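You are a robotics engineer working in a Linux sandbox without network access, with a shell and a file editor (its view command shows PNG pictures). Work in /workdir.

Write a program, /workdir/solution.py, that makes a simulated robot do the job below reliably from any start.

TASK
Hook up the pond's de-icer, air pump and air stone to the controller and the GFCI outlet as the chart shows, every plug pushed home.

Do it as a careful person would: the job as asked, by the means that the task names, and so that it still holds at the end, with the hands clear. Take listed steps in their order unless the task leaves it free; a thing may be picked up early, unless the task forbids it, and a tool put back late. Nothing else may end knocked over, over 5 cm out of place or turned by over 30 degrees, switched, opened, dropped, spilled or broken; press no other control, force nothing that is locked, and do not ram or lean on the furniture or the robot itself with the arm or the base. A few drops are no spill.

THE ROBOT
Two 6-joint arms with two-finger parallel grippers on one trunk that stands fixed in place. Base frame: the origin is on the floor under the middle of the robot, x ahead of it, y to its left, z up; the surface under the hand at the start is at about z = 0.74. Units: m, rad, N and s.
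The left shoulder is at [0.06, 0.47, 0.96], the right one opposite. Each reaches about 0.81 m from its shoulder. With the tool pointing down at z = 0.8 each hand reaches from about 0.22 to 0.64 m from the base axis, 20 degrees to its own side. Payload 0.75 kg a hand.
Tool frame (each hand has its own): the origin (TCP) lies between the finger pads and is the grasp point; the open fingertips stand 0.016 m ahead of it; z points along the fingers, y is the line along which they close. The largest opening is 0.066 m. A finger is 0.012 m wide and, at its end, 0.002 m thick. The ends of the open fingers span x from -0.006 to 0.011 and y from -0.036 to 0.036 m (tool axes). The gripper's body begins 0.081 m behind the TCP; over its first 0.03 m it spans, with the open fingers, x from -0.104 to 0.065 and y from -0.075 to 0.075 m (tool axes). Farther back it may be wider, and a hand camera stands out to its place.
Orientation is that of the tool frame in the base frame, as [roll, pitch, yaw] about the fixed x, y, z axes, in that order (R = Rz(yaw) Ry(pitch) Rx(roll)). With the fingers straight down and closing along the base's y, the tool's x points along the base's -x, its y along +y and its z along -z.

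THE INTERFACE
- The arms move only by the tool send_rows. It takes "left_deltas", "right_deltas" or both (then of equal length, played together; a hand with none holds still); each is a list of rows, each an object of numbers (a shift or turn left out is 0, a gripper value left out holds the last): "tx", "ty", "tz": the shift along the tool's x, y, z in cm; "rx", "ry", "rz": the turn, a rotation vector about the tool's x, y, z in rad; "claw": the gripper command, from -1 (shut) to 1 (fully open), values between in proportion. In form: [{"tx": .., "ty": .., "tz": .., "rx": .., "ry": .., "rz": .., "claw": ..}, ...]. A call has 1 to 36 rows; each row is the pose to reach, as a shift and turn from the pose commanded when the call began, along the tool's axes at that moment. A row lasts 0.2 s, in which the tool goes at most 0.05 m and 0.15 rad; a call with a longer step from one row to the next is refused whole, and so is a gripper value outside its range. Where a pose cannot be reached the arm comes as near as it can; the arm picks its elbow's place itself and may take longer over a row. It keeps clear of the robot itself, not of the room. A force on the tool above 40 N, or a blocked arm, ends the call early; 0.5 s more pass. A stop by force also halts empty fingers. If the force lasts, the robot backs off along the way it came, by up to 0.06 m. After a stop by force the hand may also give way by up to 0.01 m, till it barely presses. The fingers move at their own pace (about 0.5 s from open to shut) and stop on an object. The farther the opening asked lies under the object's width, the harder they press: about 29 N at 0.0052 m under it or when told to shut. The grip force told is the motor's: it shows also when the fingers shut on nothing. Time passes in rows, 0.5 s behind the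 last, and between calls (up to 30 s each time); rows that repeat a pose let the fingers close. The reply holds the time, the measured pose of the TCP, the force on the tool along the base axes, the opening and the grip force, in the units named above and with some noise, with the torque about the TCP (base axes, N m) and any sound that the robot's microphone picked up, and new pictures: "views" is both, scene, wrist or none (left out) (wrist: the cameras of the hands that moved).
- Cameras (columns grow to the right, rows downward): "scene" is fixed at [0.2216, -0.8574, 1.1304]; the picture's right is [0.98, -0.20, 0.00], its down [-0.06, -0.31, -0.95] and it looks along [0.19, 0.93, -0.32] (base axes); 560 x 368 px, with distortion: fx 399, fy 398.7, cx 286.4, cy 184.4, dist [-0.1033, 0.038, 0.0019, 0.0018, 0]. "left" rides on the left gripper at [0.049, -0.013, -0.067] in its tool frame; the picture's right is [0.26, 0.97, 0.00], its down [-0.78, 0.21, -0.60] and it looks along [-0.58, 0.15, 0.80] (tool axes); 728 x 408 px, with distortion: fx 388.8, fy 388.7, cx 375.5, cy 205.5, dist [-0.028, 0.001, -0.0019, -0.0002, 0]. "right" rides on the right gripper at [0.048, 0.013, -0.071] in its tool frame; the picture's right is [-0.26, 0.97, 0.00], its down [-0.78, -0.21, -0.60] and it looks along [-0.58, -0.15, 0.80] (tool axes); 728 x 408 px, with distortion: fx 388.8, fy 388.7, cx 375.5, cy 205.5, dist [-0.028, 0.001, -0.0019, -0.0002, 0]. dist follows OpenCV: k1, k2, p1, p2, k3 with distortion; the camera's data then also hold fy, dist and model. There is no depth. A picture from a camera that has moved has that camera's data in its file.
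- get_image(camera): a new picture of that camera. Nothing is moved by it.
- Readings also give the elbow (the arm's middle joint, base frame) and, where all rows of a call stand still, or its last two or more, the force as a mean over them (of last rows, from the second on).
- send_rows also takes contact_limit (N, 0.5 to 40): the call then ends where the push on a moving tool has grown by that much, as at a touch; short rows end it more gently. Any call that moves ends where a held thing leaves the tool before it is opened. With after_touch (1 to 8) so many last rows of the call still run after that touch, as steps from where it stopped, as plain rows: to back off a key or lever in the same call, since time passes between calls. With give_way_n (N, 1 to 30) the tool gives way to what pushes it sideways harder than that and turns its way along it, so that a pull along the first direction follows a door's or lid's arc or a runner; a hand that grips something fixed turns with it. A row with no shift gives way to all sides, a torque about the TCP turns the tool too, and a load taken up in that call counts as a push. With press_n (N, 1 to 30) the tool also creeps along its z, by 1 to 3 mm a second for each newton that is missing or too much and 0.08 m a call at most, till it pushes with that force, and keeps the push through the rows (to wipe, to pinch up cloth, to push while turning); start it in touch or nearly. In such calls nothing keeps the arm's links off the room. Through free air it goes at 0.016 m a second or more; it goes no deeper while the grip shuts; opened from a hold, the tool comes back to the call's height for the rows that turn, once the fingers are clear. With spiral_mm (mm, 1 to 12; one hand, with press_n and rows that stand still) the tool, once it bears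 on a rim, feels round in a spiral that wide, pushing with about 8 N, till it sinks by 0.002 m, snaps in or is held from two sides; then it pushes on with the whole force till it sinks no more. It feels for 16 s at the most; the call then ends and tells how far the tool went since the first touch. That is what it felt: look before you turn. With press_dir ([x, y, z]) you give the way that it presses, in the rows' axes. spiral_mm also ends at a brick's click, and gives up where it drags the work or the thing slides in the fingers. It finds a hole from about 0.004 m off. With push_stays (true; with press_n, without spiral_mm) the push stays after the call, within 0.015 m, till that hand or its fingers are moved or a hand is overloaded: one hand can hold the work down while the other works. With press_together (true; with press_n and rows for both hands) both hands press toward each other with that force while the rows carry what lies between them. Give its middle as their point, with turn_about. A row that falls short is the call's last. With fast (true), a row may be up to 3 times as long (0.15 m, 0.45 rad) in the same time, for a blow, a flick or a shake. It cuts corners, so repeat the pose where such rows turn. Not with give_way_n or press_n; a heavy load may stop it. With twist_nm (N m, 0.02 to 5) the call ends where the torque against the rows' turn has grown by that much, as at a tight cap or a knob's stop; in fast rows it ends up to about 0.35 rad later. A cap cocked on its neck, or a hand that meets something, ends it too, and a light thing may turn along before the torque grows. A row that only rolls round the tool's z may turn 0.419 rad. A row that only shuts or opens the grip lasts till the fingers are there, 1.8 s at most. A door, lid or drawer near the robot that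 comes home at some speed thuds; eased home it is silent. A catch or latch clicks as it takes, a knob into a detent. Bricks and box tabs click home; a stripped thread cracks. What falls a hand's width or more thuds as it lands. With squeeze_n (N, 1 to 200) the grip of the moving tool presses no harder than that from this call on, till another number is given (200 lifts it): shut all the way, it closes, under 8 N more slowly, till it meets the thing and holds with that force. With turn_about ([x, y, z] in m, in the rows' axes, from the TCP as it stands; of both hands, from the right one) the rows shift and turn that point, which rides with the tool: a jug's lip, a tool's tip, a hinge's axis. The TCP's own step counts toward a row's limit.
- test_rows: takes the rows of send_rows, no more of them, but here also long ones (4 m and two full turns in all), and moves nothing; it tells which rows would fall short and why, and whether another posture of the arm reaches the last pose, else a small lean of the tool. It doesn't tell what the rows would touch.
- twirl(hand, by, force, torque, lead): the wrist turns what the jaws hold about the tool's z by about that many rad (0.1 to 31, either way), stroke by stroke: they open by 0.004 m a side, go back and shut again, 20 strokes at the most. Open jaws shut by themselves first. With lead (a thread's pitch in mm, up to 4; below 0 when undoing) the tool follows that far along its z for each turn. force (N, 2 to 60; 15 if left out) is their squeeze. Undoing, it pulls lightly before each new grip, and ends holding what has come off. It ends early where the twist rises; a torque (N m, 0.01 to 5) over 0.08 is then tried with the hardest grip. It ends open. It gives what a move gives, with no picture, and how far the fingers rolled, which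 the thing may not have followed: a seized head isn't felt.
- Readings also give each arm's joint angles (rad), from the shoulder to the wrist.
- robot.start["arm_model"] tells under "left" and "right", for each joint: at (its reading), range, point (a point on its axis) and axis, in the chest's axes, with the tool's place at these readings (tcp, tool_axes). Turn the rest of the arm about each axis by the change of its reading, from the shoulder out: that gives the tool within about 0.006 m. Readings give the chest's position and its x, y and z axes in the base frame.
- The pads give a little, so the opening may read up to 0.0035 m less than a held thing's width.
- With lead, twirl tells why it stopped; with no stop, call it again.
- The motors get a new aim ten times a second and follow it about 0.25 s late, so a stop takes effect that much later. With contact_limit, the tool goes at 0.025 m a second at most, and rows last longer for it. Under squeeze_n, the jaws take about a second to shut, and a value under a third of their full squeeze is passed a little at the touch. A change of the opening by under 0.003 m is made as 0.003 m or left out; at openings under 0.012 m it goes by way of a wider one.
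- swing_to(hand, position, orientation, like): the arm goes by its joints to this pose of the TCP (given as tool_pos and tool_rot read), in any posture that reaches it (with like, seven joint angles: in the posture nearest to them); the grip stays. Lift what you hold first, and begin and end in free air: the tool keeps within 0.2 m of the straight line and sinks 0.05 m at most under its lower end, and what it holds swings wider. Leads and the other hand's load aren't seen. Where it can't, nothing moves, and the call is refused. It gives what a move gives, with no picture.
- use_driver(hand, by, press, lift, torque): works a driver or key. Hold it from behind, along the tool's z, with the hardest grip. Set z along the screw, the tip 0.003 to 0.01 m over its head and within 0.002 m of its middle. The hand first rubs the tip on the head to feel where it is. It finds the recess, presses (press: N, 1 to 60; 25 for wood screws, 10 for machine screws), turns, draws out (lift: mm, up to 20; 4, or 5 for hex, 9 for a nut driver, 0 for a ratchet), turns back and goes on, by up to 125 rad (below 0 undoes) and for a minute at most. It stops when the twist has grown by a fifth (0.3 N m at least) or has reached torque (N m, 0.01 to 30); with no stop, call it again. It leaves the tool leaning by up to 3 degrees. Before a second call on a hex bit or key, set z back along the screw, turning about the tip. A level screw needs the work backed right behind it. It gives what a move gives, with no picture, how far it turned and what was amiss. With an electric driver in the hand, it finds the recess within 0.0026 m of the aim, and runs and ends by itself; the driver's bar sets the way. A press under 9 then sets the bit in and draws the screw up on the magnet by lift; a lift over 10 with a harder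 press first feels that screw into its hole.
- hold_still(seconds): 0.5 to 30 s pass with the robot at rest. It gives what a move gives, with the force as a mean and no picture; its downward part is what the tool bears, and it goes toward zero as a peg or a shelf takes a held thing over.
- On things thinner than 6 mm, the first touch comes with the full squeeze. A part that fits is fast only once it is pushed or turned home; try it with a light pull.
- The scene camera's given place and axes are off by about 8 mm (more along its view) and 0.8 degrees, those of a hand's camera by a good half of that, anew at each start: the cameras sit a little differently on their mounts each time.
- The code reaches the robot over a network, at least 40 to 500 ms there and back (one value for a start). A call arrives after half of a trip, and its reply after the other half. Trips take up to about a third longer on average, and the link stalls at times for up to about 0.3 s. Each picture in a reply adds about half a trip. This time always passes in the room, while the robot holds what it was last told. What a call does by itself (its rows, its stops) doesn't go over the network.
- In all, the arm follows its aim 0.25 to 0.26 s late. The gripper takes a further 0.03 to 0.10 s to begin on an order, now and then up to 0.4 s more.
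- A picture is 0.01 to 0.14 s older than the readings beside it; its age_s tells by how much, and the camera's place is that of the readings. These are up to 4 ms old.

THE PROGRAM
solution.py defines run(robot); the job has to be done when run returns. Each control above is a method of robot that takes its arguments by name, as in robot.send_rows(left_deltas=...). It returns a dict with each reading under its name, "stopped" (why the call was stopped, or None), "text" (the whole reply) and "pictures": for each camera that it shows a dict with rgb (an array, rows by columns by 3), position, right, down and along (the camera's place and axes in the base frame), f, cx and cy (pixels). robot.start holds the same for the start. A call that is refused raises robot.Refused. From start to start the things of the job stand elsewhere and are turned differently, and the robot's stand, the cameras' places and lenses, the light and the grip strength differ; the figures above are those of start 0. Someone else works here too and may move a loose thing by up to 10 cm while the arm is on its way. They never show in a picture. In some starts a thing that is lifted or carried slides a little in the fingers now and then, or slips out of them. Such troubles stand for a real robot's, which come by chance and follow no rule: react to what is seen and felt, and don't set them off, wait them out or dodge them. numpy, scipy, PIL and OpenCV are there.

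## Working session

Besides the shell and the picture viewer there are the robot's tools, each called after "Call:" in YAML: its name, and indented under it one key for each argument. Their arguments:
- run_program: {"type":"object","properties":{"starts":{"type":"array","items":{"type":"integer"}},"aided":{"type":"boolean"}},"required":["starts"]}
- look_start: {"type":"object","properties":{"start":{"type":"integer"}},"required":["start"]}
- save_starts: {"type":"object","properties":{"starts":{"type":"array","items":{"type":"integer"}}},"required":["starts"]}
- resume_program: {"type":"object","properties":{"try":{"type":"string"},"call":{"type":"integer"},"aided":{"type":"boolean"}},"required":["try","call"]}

Start 0 reads:
time_s: 0.0
left_tool_pos: [0.3759, 0.1805, 0.9896]
left_tool_rot: [3.129, -0.012, 3.138]
left_force: [0.2, -0.1, -0.1]
left_ft_torque: [0.01, 0.01, 0.0]
left_grip_width: 0.066
left_grasp_force: 0.1
left_joint angles: [0.742, 0.262, 0.0, 1.461, 0.0, 1.436, 0.737]
left_elbow: [0.1602, 0.379, 1.2338]
right_tool_pos: [0.3364, -0.1031, 1.0096]
right_tool_rot: [-3.129, -0.01, -3.138]
right_force: [-0.6, -0.4, -0.5]
right_ft_torque: [-0.04, 0.01, 0.03]
right_grip_width: 0.066
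right_grasp_force: 0.0
right_joint angles: [0.925, 0.365, 0.0, 1.237, 0.002, 1.555, 0.92]
right_elbow: [0.158, -0.3401, 1.219]
chest position: [-0.0, 0.0, 0.9598]
chest axes: [[1.0, -0.0002, 0.0], [0.0002, 1.0, 0.0], [0.0, 0.0, 1.0]]
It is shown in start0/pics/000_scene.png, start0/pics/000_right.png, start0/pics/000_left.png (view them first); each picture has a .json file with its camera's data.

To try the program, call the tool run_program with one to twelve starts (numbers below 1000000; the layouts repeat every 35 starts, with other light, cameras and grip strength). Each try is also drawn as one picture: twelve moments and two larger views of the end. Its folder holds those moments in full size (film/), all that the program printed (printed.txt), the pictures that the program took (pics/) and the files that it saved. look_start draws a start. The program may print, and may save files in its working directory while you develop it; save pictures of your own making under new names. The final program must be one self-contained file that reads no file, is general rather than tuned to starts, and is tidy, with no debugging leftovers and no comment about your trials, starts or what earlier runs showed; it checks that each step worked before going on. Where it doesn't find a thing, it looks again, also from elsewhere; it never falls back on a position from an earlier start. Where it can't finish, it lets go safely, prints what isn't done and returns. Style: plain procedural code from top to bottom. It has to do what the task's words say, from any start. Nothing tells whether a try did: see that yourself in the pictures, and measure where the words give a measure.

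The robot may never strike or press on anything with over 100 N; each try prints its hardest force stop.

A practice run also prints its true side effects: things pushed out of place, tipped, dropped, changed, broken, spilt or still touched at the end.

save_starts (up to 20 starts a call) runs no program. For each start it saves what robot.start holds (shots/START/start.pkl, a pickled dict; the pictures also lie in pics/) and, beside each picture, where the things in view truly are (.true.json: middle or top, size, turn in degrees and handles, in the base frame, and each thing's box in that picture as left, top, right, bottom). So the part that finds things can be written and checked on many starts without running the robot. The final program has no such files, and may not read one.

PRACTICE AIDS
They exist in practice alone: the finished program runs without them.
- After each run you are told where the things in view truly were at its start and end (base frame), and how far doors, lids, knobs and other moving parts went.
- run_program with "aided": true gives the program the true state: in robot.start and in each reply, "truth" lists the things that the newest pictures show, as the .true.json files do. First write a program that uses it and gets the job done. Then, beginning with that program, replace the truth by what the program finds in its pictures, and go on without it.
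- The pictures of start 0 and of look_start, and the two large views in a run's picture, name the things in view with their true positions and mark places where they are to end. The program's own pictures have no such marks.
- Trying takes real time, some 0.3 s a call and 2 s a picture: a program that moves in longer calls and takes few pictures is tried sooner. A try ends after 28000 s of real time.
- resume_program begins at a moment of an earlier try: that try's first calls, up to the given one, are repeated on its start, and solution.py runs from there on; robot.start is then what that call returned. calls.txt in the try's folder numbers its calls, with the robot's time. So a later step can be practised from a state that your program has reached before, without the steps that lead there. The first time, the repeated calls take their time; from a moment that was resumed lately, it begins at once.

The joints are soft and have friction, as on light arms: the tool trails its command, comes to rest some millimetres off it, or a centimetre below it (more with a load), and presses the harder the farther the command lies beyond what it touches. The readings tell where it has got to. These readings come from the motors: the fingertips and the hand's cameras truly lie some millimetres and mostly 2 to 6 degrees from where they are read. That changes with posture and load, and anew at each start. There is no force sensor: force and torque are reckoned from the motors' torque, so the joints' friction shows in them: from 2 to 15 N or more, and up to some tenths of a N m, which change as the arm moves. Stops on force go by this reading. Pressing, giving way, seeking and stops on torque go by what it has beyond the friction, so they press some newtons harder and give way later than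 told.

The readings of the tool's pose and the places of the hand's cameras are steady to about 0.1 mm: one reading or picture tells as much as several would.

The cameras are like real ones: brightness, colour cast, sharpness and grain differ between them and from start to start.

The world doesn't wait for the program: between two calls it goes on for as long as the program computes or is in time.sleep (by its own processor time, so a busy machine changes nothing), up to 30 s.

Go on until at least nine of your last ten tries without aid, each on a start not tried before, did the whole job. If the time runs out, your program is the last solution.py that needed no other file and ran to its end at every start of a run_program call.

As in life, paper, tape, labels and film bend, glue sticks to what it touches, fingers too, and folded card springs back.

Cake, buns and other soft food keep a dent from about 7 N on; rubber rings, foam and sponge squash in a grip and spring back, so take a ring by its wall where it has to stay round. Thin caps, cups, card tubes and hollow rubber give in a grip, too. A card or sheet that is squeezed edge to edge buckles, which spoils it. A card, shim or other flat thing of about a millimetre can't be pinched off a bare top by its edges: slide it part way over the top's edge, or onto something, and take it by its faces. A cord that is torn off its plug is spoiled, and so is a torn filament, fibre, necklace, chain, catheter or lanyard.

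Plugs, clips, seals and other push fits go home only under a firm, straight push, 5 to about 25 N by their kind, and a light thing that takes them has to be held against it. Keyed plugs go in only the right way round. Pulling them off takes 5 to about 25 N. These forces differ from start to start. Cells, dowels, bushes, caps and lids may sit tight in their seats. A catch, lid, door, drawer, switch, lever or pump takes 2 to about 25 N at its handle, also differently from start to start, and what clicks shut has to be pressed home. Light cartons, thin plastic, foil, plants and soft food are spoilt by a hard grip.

```bash
cd /workdir; ls -laR . | head -60; cat start0/pics/*.json; nproc; free -g; python3 -c "import numpy, scipy, cv2, PIL; print(numpy.__version__, scipy.__version__, cv2.__version__, PIL.__version__)"
```

```text
.:
total 16
drwxr-xr-x  4 agent agent 4096 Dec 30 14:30 .
drwxr-xr-x 22 root  root  4096 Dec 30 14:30 ..
drwxr-xr-x  2 agent agent 4096 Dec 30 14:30 pics
drwxr-xr-x  3 agent agent 4096 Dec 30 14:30 start0

./pics:
total 8
drwxr-xr-x 2 agent agent 4096 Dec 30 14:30 .
drwxr-xr-x 4 agent agent 4096 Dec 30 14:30 ..

./start0:
total 12
drwxr-xr-x 3 agent agent 4096 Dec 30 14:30 .
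drwxr-xr-x 4 agent agent 4096 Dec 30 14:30 ..
drwxr-xr-x 2 agent agent 4096 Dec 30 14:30 pics

./start0/pics:
total 1208
drwxr-xr-x 2 agent agent   4096 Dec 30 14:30 .
drwxr-xr-x 3 agent agent   4096 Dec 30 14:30 ..
-rw-r--r-- 1 agent agent    273 Jan  1  1970 000_left.json
-rw-r--r-- 1 agent agent 466735 Jan  1  1970 000_left.png
-rw-r--r-- 1 agent agent    278 Jan  1  1970 000_right.json
-rw-r--r-- 1 agent agent 392698 Jan  1  1970 000_right.png
-rw-r--r-- 1 agent agent    275 Jan  1  1970 000_scene.json
-rw-r--r-- 1 agent agent 352480 Jan  1  1970 000_scene.png
{"position": [0.328, 0.1676, 1.0572], "right": [-0.2514, 0.9678, 0.014], "down": [0.7836, 0.195, 0.5899], "along": [0.5682, 0.1592, -0.8073], "f": 388.8, "cx": 375.5, "cy": 205.5, "fy": 388.7, "dist": [-0.028, 0.001, -0.0019, -0.0002, 0], "model": "radial", "age_s": 0.039}{"position": [0.2884, -0.0905, 1.0805], "right": [0.2527, 0.9674, -0.0145], "down": [0.7824, -0.1955, 0.5912], "along": [0.5692, -0.1608, -0.8064], "f": 388.8, "cx": 375.5, "cy": 205.5, "fy": 388.7, "dist": [-0.028, 0.001, -0.0019, -0.0002, 0], "model": "radial", "age_s": 0.02}{"position": [0.2216, -0.8574, 1.1304], "right": [0.9792, -0.2028, 0.0], "down": [-0.064, -0.3089, -0.9489], "along": [0.1924, 0.9292, -0.3155], "f": 399.0, "cx": 286.4, "cy": 184.4, "fy": 398.7, "dist": [-0.1033, 0.038, 0.0019, 0.0018, 0], "model": "radial", "age_s": 0.093}2
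               total        used        free      shared  buff/cache   available
Mem:               3           0           3           0           0           3
Swap:              0           0           0
2.3.5 1.16.1 4.12.0 12.3.0
```

View /workdir/start0/pics/000_scene.png

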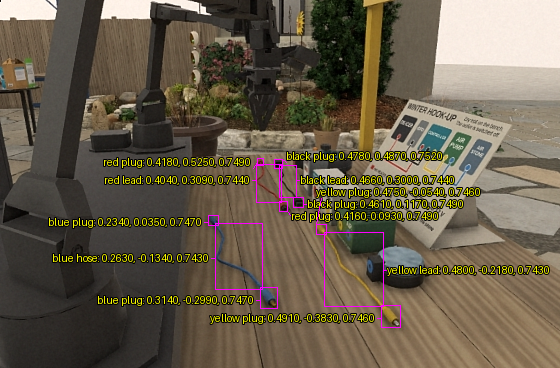

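View /workdir/start0/pics/000_right.png

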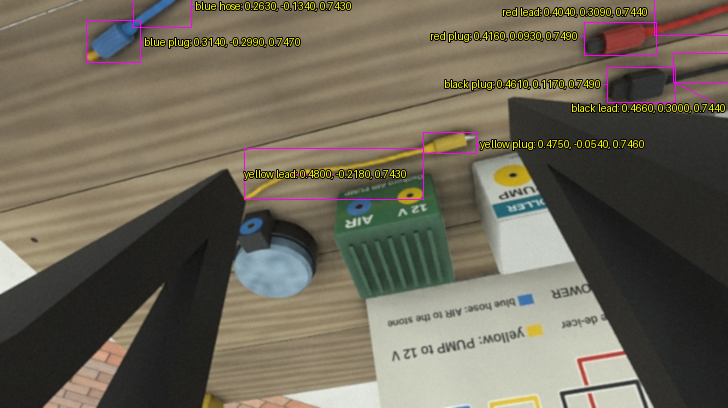

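View /workdir/start0/pics/000_left.png

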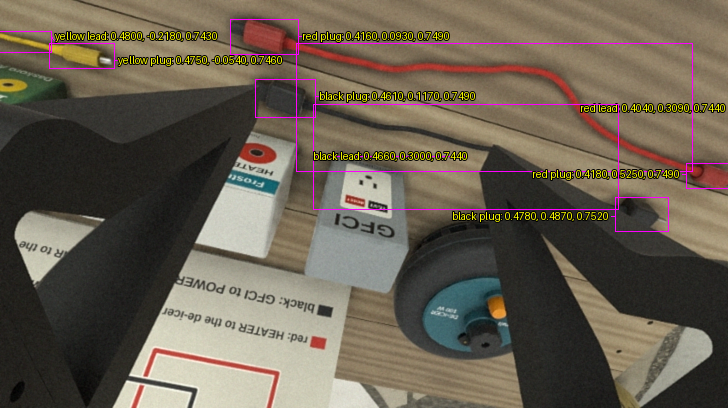

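Call:
save_starts:
  starts: [0,1,2,3,4,5,6,7,8,9,10,11,12,13,14,15,16,17,18,19]

```text
shots/0: start.pkl, pics/000_scene.true.json, pics/000_right.true.json, pics/000_left.true.json
shots/1: start.pkl, pics/000_scene.true.json, pics/000_right.true.json, pics/000_left.true.json
shots/2: start.pkl, pics/000_scene.true.json, pics/000_right.true.json, pics/000_left.true.json
shots/3: start.pkl, pics/000_scene.true.json, pics/000_right.true.json, pics/000_left.true.json
shots/4: start.pkl, pics/000_scene.true.json, pics/000_right.true.json, pics/000_left.true.json
shots/5: start.pkl, pics/000_scene.true.json, pics/000_right.true.json, pics/000_left.true.json
shots/6: start.pkl, pics/000_scene.true.json, pics/000_right.true.json, pics/000_left.true.json
shots/7: start.pkl, pics/000_scene.true.json, pics/000_right.true.json, pics/000_left.true.json
shots/8: start.pkl, pics/000_scene.true.json, pics/000_right.true.json, pics/000_left.true.json
shots/9: start.pkl, pics/000_scene.true.json, pics/000_right.true.json, pics/000_left.true.json
shots/10: start.pkl, pics/000_scene.true.json, pics/000_right.true.json, pics/000_left.true.json
shots/11: start.pkl, pics/000_scene.true.json, pics/000_right.true.json, pics/000_left.true.json
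shots/12: start.pkl, pics/000_scene.true.json, pics/000_right.true.json, pics/000_left.true.json
shots/13: start.pkl, pics/000_scene.true.json, pics/000_right.true.json, pics/000_left.true.json
shots/14: start.pkl, pics/000_scene.true.json, pics/000_right.true.json, pics/000_left.true.json
shots/15: start.pkl, pics/000_scene.true.json, pics/000_right.true.json, pics/000_left.true.json
shots/16: start.pkl, pics/000_scene.true.json, pics/000_right.true.json, pics/000_left.true.json
shots/17: start.pkl, pics/000_scene.true.json, pics/000_right.true.json, pics/000_left.true.json
shots/18: start.pkl, pics/000_scene.true.json, pics/000_right.true.json, pics/000_left.true.json
shots/19: start.pkl, pics/000_scene.true.json, pics/000_right.true.json, pics/000_left.true.json
```

Call:
look_start:
  start: 1

```text
time_s: 0.0
left_tool_pos: [0.3041, 0.1808, 1.0783]
left_tool_rot: [3.131, -0.009, 3.138]
left_force: [0.1, -0.7, -1.0]
left_ft_torque: [0.02, 0.04, 0.02]
left_grip_width: 0.0661
left_grasp_force: 0.1
left_joint angles: [0.869, 0.077, 0.0, 1.417, 0.0, 1.663, 0.866]
left_elbow: [0.1131, 0.4069, 1.2547]
right_tool_pos: [0.2796, -0.0696, 1.0595]
right_tool_rot: [-3.127, -0.007, -3.138]
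right_force: [-0.3, -0.7, -1.7]
right_ft_torque: [0.03, -0.06, -0.02]
right_grip_width: 0.0661
right_grasp_force: 0.0
right_joint angles: [1.07, 0.365, 0.0, 1.072, 0.0, 1.721, 1.065]
right_elbow: [0.1378, -0.3269, 1.2191]
chest position: [-0.0002, -0.0001, 0.9599]
chest axes: [[1.0, 0.0, 0.0], [0.0, 1.0, 0.0], [0.0, 0.0, 1.0]]
pictures: runs/002_start1/pics/000_scene.png, runs/002_start1/pics/000_right.png, runs/002_start1/pics/000_left.png
```

```bash
cd /workdir; ls shots/0 shots/0/pics; cat shots/0/pics/000_scene.true.json; echo; python3 -c "
import pickle
s=pickle.load(open('shots/0/start.pkl','rb'))
for k,v in s.items():
    if k=='pictures':
        for c,p in v.items(): print(c,{a:(b if a!='rgb' else b.shape) for a,b in p.items()})
    else: print(k,':',v)
"
```

```text
shots/0:
pics
start.pkl

shots/0/pics:
000_left.json
000_left.png
000_left.true.json
000_right.json
000_right.png
000_right.true.json
000_scene.json
000_scene.png
000_scene.true.json
{"time_s": 0.0, "things": [{"name": "red lead", "centre": [0.404, 0.309, 0.744], "corners": [[0.416, 0.117, 0.749], [0.417, 0.501, 0.749], [0.417, 0.501, 0.749], [0.416, 0.117, 0.749]], "top_z": 0.749, "box": [256, 164, 281, 202]}, {"name": "red plug", "centre": [0.418, 0.525, 0.749], "size": [0.018, 0.018, 0.052], "yaw": 0.0, "tilt": 90, "foot_top_z": [0.74, 0.758], "box": [257, 158, 263, 165]}, {"name": "red plug", "centre": [0.416, 0.093, 0.749], "size": [0.018, 0.018, 0.052], "yaw": 180.0, "tilt": 90, "foot_top_z": [0.74, 0.758], "box": [279, 201, 287, 211]}, {"name": "black lead", "centre": [0.466, 0.3, 0.744], "corners": [[0.477, 0.459, 0.752], [0.477, 0.459, 0.752], [0.463, 0.141, 0.749], [0.463, 0.141, 0.749]], "top_z": 0.753, "box": [279, 165, 296, 197]}, {"name": "black plug", "centre": [0.478, 0.487, 0.752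], "size": [0.025, 0.024, 0.06], "yaw": -3.0, "tilt": 90, "foot_top_z": [0.74, 0.764], "box": [274, 159, 282, 168]}, {"name": "black plug", "centre": [0.461, 0.117, 0.749], "size": [0.022, 0.018, 0.052], "yaw": 177.0, "tilt": 90, "foot_top_z": [0.74, 0.758], "box": [293, 197, 303, 207]}, {"name": "blue hose", "centre": [0.263, -0.134, 0.743], "corners": [[0.308, -0.275, 0.747], [0.24, 0.011, 0.747], [0.24, 0.011, 0.747], [0.308, -0.275, 0.747]], "top_z": 0.747, "box": [215, 223, 262, 289]}, {"name": "blue plug", "centre": [0.234, 0.035, 0.747], "size": [0.015, 0.015, 0.053], "yaw": 13.0, "tilt": 90, "foot_top_z": [0.74, 0.755], "box": [208, 215, 218, 225]}, {"name": "blue plug", "centre": [0.314, -0.299, 0.747], "size": [0.015, 0.015, 0.053], "yaw": -167.0, "tilt": 90, "foot_top_z": [0.74, 0.755], "box": [260, 287, 277, 308]}, {"name": "yellow lead", "centre": [0.48, -0.218, 0.743], "corners": [[0.49, -0.36, 0.746], [0.476, -0.077, 0.746], [0.476, -0.077, 0.746], [0.49, -0.36, 0.746]], "top_z": 0.746, "box": [324, 232, 383, 306]}, {"name": "yellow plug", "centre": [0.475, -0.054, 0.746], "size": [0.013, 0.013, 0.05], "yaw": 3.0, "tilt": 90, "foot_top_z": [0.739, 0.754], "box": [316, 224, 326, 234]}, {"name": "yellow plug", "centre": [0.491, -0.383, 0.746], "size": [0.013, 0.013, 0.05], "yaw": -177.0, "tilt": 90, "foot_top_z": [0.739, 0.754], "box": [381, 305, 400, 327]}]}
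stopped : None
text : time_s: 0.0
left_tool_pos: [0.3759, 0.1805, 0.9896]
left_tool_rot: [3.129, -0.012, 3.138]
left_force: [0.2, -0.1, -0.1]
left_ft_torque: [0.01, 0.01, 0.0]
left_grip_width: 0.066
left_grasp_force: 0.1
left_joint angles: [0.742, 0.262, 0.0, 1.461, 0.0, 1.436, 0.737]
left_elbow: [0.1602, 0.379, 1.2338]
right_tool_pos: [0.3364, -0.1031, 1.0096]
right_tool_rot: [-3.129, -0.01, -3.138]
right_force: [-0.6, -0.4, -0.5]
right_ft_torque: [-0.04, 0.01, 0.03]
right_grip_width: 0.066
right_grasp_force: 0.0
right_joint angles: [0.925, 0.365, 0.0, 1.237, 0.002, 1.555, 0.92]
right_elbow: [0.158, -0.3401, 1.219]
chest position: [-0.0, 0.0, 0.9598]
chest axes: [[1.0, -0.0002, 0.0], [0.0002, 1.0, 0.0], [0.0, 0.0, 1.0]]
time_s : 0.0
left_tool_pos : [0.3759, 0.1805, 0.9896]
left_tool_rot : [3.129, -0.012, 3.138]
left_force : [0.2, -0.1, -0.1]
left_ft_torque : [0.01, 0.01, 0.0]
left_grip_width : 0.066
left_grasp_force : 0.1
left_joint angles : [0.742, 0.262, 0.0, 1.461, 0.0, 1.436, 0.737]
left_elbow : [0.1602, 0.379, 1.2338]
right_tool_pos : [0.3364, -0.1031, 1.0096]
right_tool_rot : [-3.129, -0.01, -3.138]
right_force : [-0.6, -0.4, -0.5]
right_ft_torque : [-0.04, 0.01, 0.03]
right_grip_width : 0.066
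right_grasp_force : 0.0
right_joint angles : [0.925, 0.365, 0.0, 1.237, 0.002, 1.555, 0.92]
right_elbow : [0.158, -0.3401, 1.219]
chest position : [-0.0, 0.0, 0.9598]
chest axes : [[1.0, -0.0002, 0.0], [0.0002, 1.0, 0.0], [0.0, 0.0, 1.0]]
scene {'position': array([ 0.2216, -0.8574,  1.1304]), 'right': array([ 0.9792, -0.2028,  0.    ]), 'down': array([-0.064 , -0.3089, -0.9489]), 'along': array([ 0.1924,  0.9292, -0.3155]), 'f': 399.0, 'cx': 286.4, 'cy': 184.4, 'fy': 398.7, 'dist': array([-0.1033,  0.038 ,  0.0019,  0.0018,  0.    ]), 'model': 'radial', 'age_s': 0.093, 'rgb': (368, 560, 3)}
right {'position': array([ 0.2884, -0.0905,  1.0805]), 'right': array([ 0.2527,  0.9674, -0.0145]), 'down': array([ 0.7824, -0.1955,  0.5912]), 'along': array([ 0.5692, -0.1608, -0.8064]), 'f': 388.8, 'cx': 375.5, 'cy': 205.5, 'fy': 388.7, 'dist': array([-0.028 ,  0.001 , -0.0019, -0.0002,  0.    ]), 'model': 'radial', 'age_s': 0.02, 'rgb': (408, 728, 3)}
left {'position': array([0.328 , 0.1676, 1.0572]), 'right': array([-0.2514,  0.9678,  0.014 ]), 'down': array([0.7836, 0.195 , 0.5899]), 'along': array([ 0.5682,  0.1592, -0.8073]), 'f': 388.8, 'cx': 375.5, 'cy': 205.5, 'fy': 388.7, 'dist': array([-0.028 ,  0.001 , -0.0019, -0.0002,  0.    ]), 'model': 'radial', 'age_s': 0.039, 'rgb': (408, 728, 3)}
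arm_model : {'left': {'at': [0.74176, 0.26145, 0.0, 1.46032, 0.0, 1.43676, 0.73723], 'range': [[-3.05433, 3.05433], [-1.81514, 1.22173], [0.0, 0.0], [0.03491, 3.10669], [-3.05433, 3.05433], [-1.8326, 2.19911], [-3.05433, 3.05433]], 'point': [[0.06, 0.47, -0.048], [0.06, 0.47, 0.0], [0.06, 0.47, 0.0], [0.1596, 0.3787, 0.2744], [0.3054, 0.2452, 0.2443], [0.3783, 0.1784, 0.2293], [0.377, 0.1796, 0.1245]], 'axis': [[0.0, 0.0, -1.0], [0.6756, 0.7373, 0.0], [0.0, 0.0, 0.0], [0.6756, 0.7373, 0.0], [-0.7289, 0.6679, 0.1504], [0.6756, 0.7373, 0.0], [0.0126, -0.0115, 0.9999]], 'slides': [False, False, False, False, False, False, False], 'tcp': [0.3758, 0.1807, 0.0296], 'tool_axes': [[-0.9999, 0.0038, 0.0118], [0.0039, 0.9999, 0.0115], [-0.0118, 0.0115, -0.9999]]}, 'right': {'at': [0.92485, 0.36565, 0.0, 1.23709, 0.00122, 1.55526, 0.92031], 'range': [[-3.05433, 3.05433], [-1.81514, 1.22173], [0.0, 0.0], [0.03491, 3.10669], [-3.05433, 3.05433], [-1.8326, 2.19911], [-3.05433, 3.05433]], 'point': [[0.06, -0.47, -0.0481], [0.06, -0.47, 0.0], [0.06, -0.47, 0.0], [0.158, -0.3399, 0.2589], [0.2783, -0.1803, 0.2525], [0.3385, -0.1005, 0.2493], [0.3374, -0.1018, 0.1446]], 'axis': [[0.0, 0.0, 1.0], [-0.7986, 0.6019, 0.0], [0.0, 0.0, 0.0], [-0.7986, 0.6019, 0.0], [0.6016, 0.7982, -0.0318], [-0.7986, 0.6019, 0.0012], [-0.0108, -0.0123, -0.9999]], 'slides': [False, False, False, False, False, False, False], 'tcp': [0.3364, -0.1029, 0.0496], 'tool_axes': [[-0.9999, -0.0037, 0.01], [-0.0038, 0.9999, -0.0122], [-0.01, -0.0123, -0.9999]]}}
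```

```bash
cd /workdir; mkdir -p tmp; cat > tmp/mont.py <<'E'
import pickle, cv2, numpy as np,sys
ims=[]
for i in range(20):
    s=pickle.load(open(f'shots/{i}/start.pkl','rb'))
    im=s['pictures']['scene']['rgb'][:,:,::-1].copy()
    cv2.putText(im,str(i),(10,30),0,1,(0,255,255),2)
    ims.append(im)
    print(i,s['pictures']['scene']['position'],s['pictures']['scene']['along'],s['pictures']['scene']['f'],im.shape)
for k in range(0,20,9):
    b=ims[k:k+9]
    while len(b)<9: b.append(np.zeros_like(ims[0]))
    cv2.imwrite(f'tmp/m{k}.png',np.vstack([np.hstack(b[j:j+3]) for j in (0,3,6)]))
E
python3 tmp/mont.py
```

```text
0 [ 0.2216 -0.8574  1.1304] [ 0.1924  0.9292 -0.3155] 399.0 (368, 560, 3)
1 [0.1263 0.8713 1.1694] [ 0.2765 -0.8914 -0.359 ] 394.4 (368, 560, 3)
2 [0.013  0.8832 1.2383] [ 0.4899 -0.7526 -0.4399] 454.5 (368, 560, 3)
3 [ 0.1601 -0.8233  1.0817] [ 0.271   0.9281 -0.2552] 414.5 (368, 560, 3)
4 [ 0.1453 -0.2729  1.8093] [ 0.2057  0.1649 -0.9646] 379.7 (368, 560, 3)
5 [ 0.1877 -0.8013  1.5098] [ 0.1918  0.6912 -0.6968] 358.1 (368, 560, 3)
6 [0.2409 0.8836 1.1325] [ 0.2273 -0.9161 -0.3302] 385.9 (368, 560, 3)
7 [ 0.2105 -0.8269  1.0805] [ 0.2069  0.94   -0.2713] 393.2 (368, 560, 3)
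8 [ 0.0047 -0.7429  1.215 ] [ 0.426   0.8116 -0.3997] 396.5 (368, 560, 3)
9 [0.1084 0.9105 1.1366] [ 0.2998 -0.9007 -0.3146] 408.8 (368, 560, 3)
10 [0.0356 1.0136 1.0741] [ 0.4356 -0.8602 -0.265 ] 454.5 (368, 560, 3)
11 [ 0.1114 -0.7518  1.1095] [ 0.3374  0.8875 -0.3138] 448.2 (368, 560, 3)
12 [-0.0029 -0.8755  1.2097] [ 0.4318  0.8029 -0.4111] 454.5 (368, 560, 3)
13 [ 0.1377 -0.7971  1.1199] [ 0.3061  0.8961 -0.3214] 380.8 (368, 560, 3)
14 [0.0378 0.733  1.5108] [ 0.3295 -0.6372 -0.6967] 372.3 (368, 560, 3)
15 [ 0.1255 -0.8005  1.1876] [ 0.3242  0.8561 -0.4025] 370.3 (368, 560, 3)
16 [0.1999 0.6913 1.5581] [ 0.2512 -0.601  -0.7588] 346.4 (368, 560, 3)
17 [0.1431 0.175  1.857 ] [ 0.2356 -0.0837 -0.9682] 430.8 (368, 560, 3)
18 [0.1273 0.1007 1.8444] [ 0.2393 -0.0355 -0.9703] 454.3 (368, 560, 3)
19 [0.0612 0.812  1.4402] [ 0.3596 -0.6966 -0.6208] 381.2 (368, 560, 3)
```

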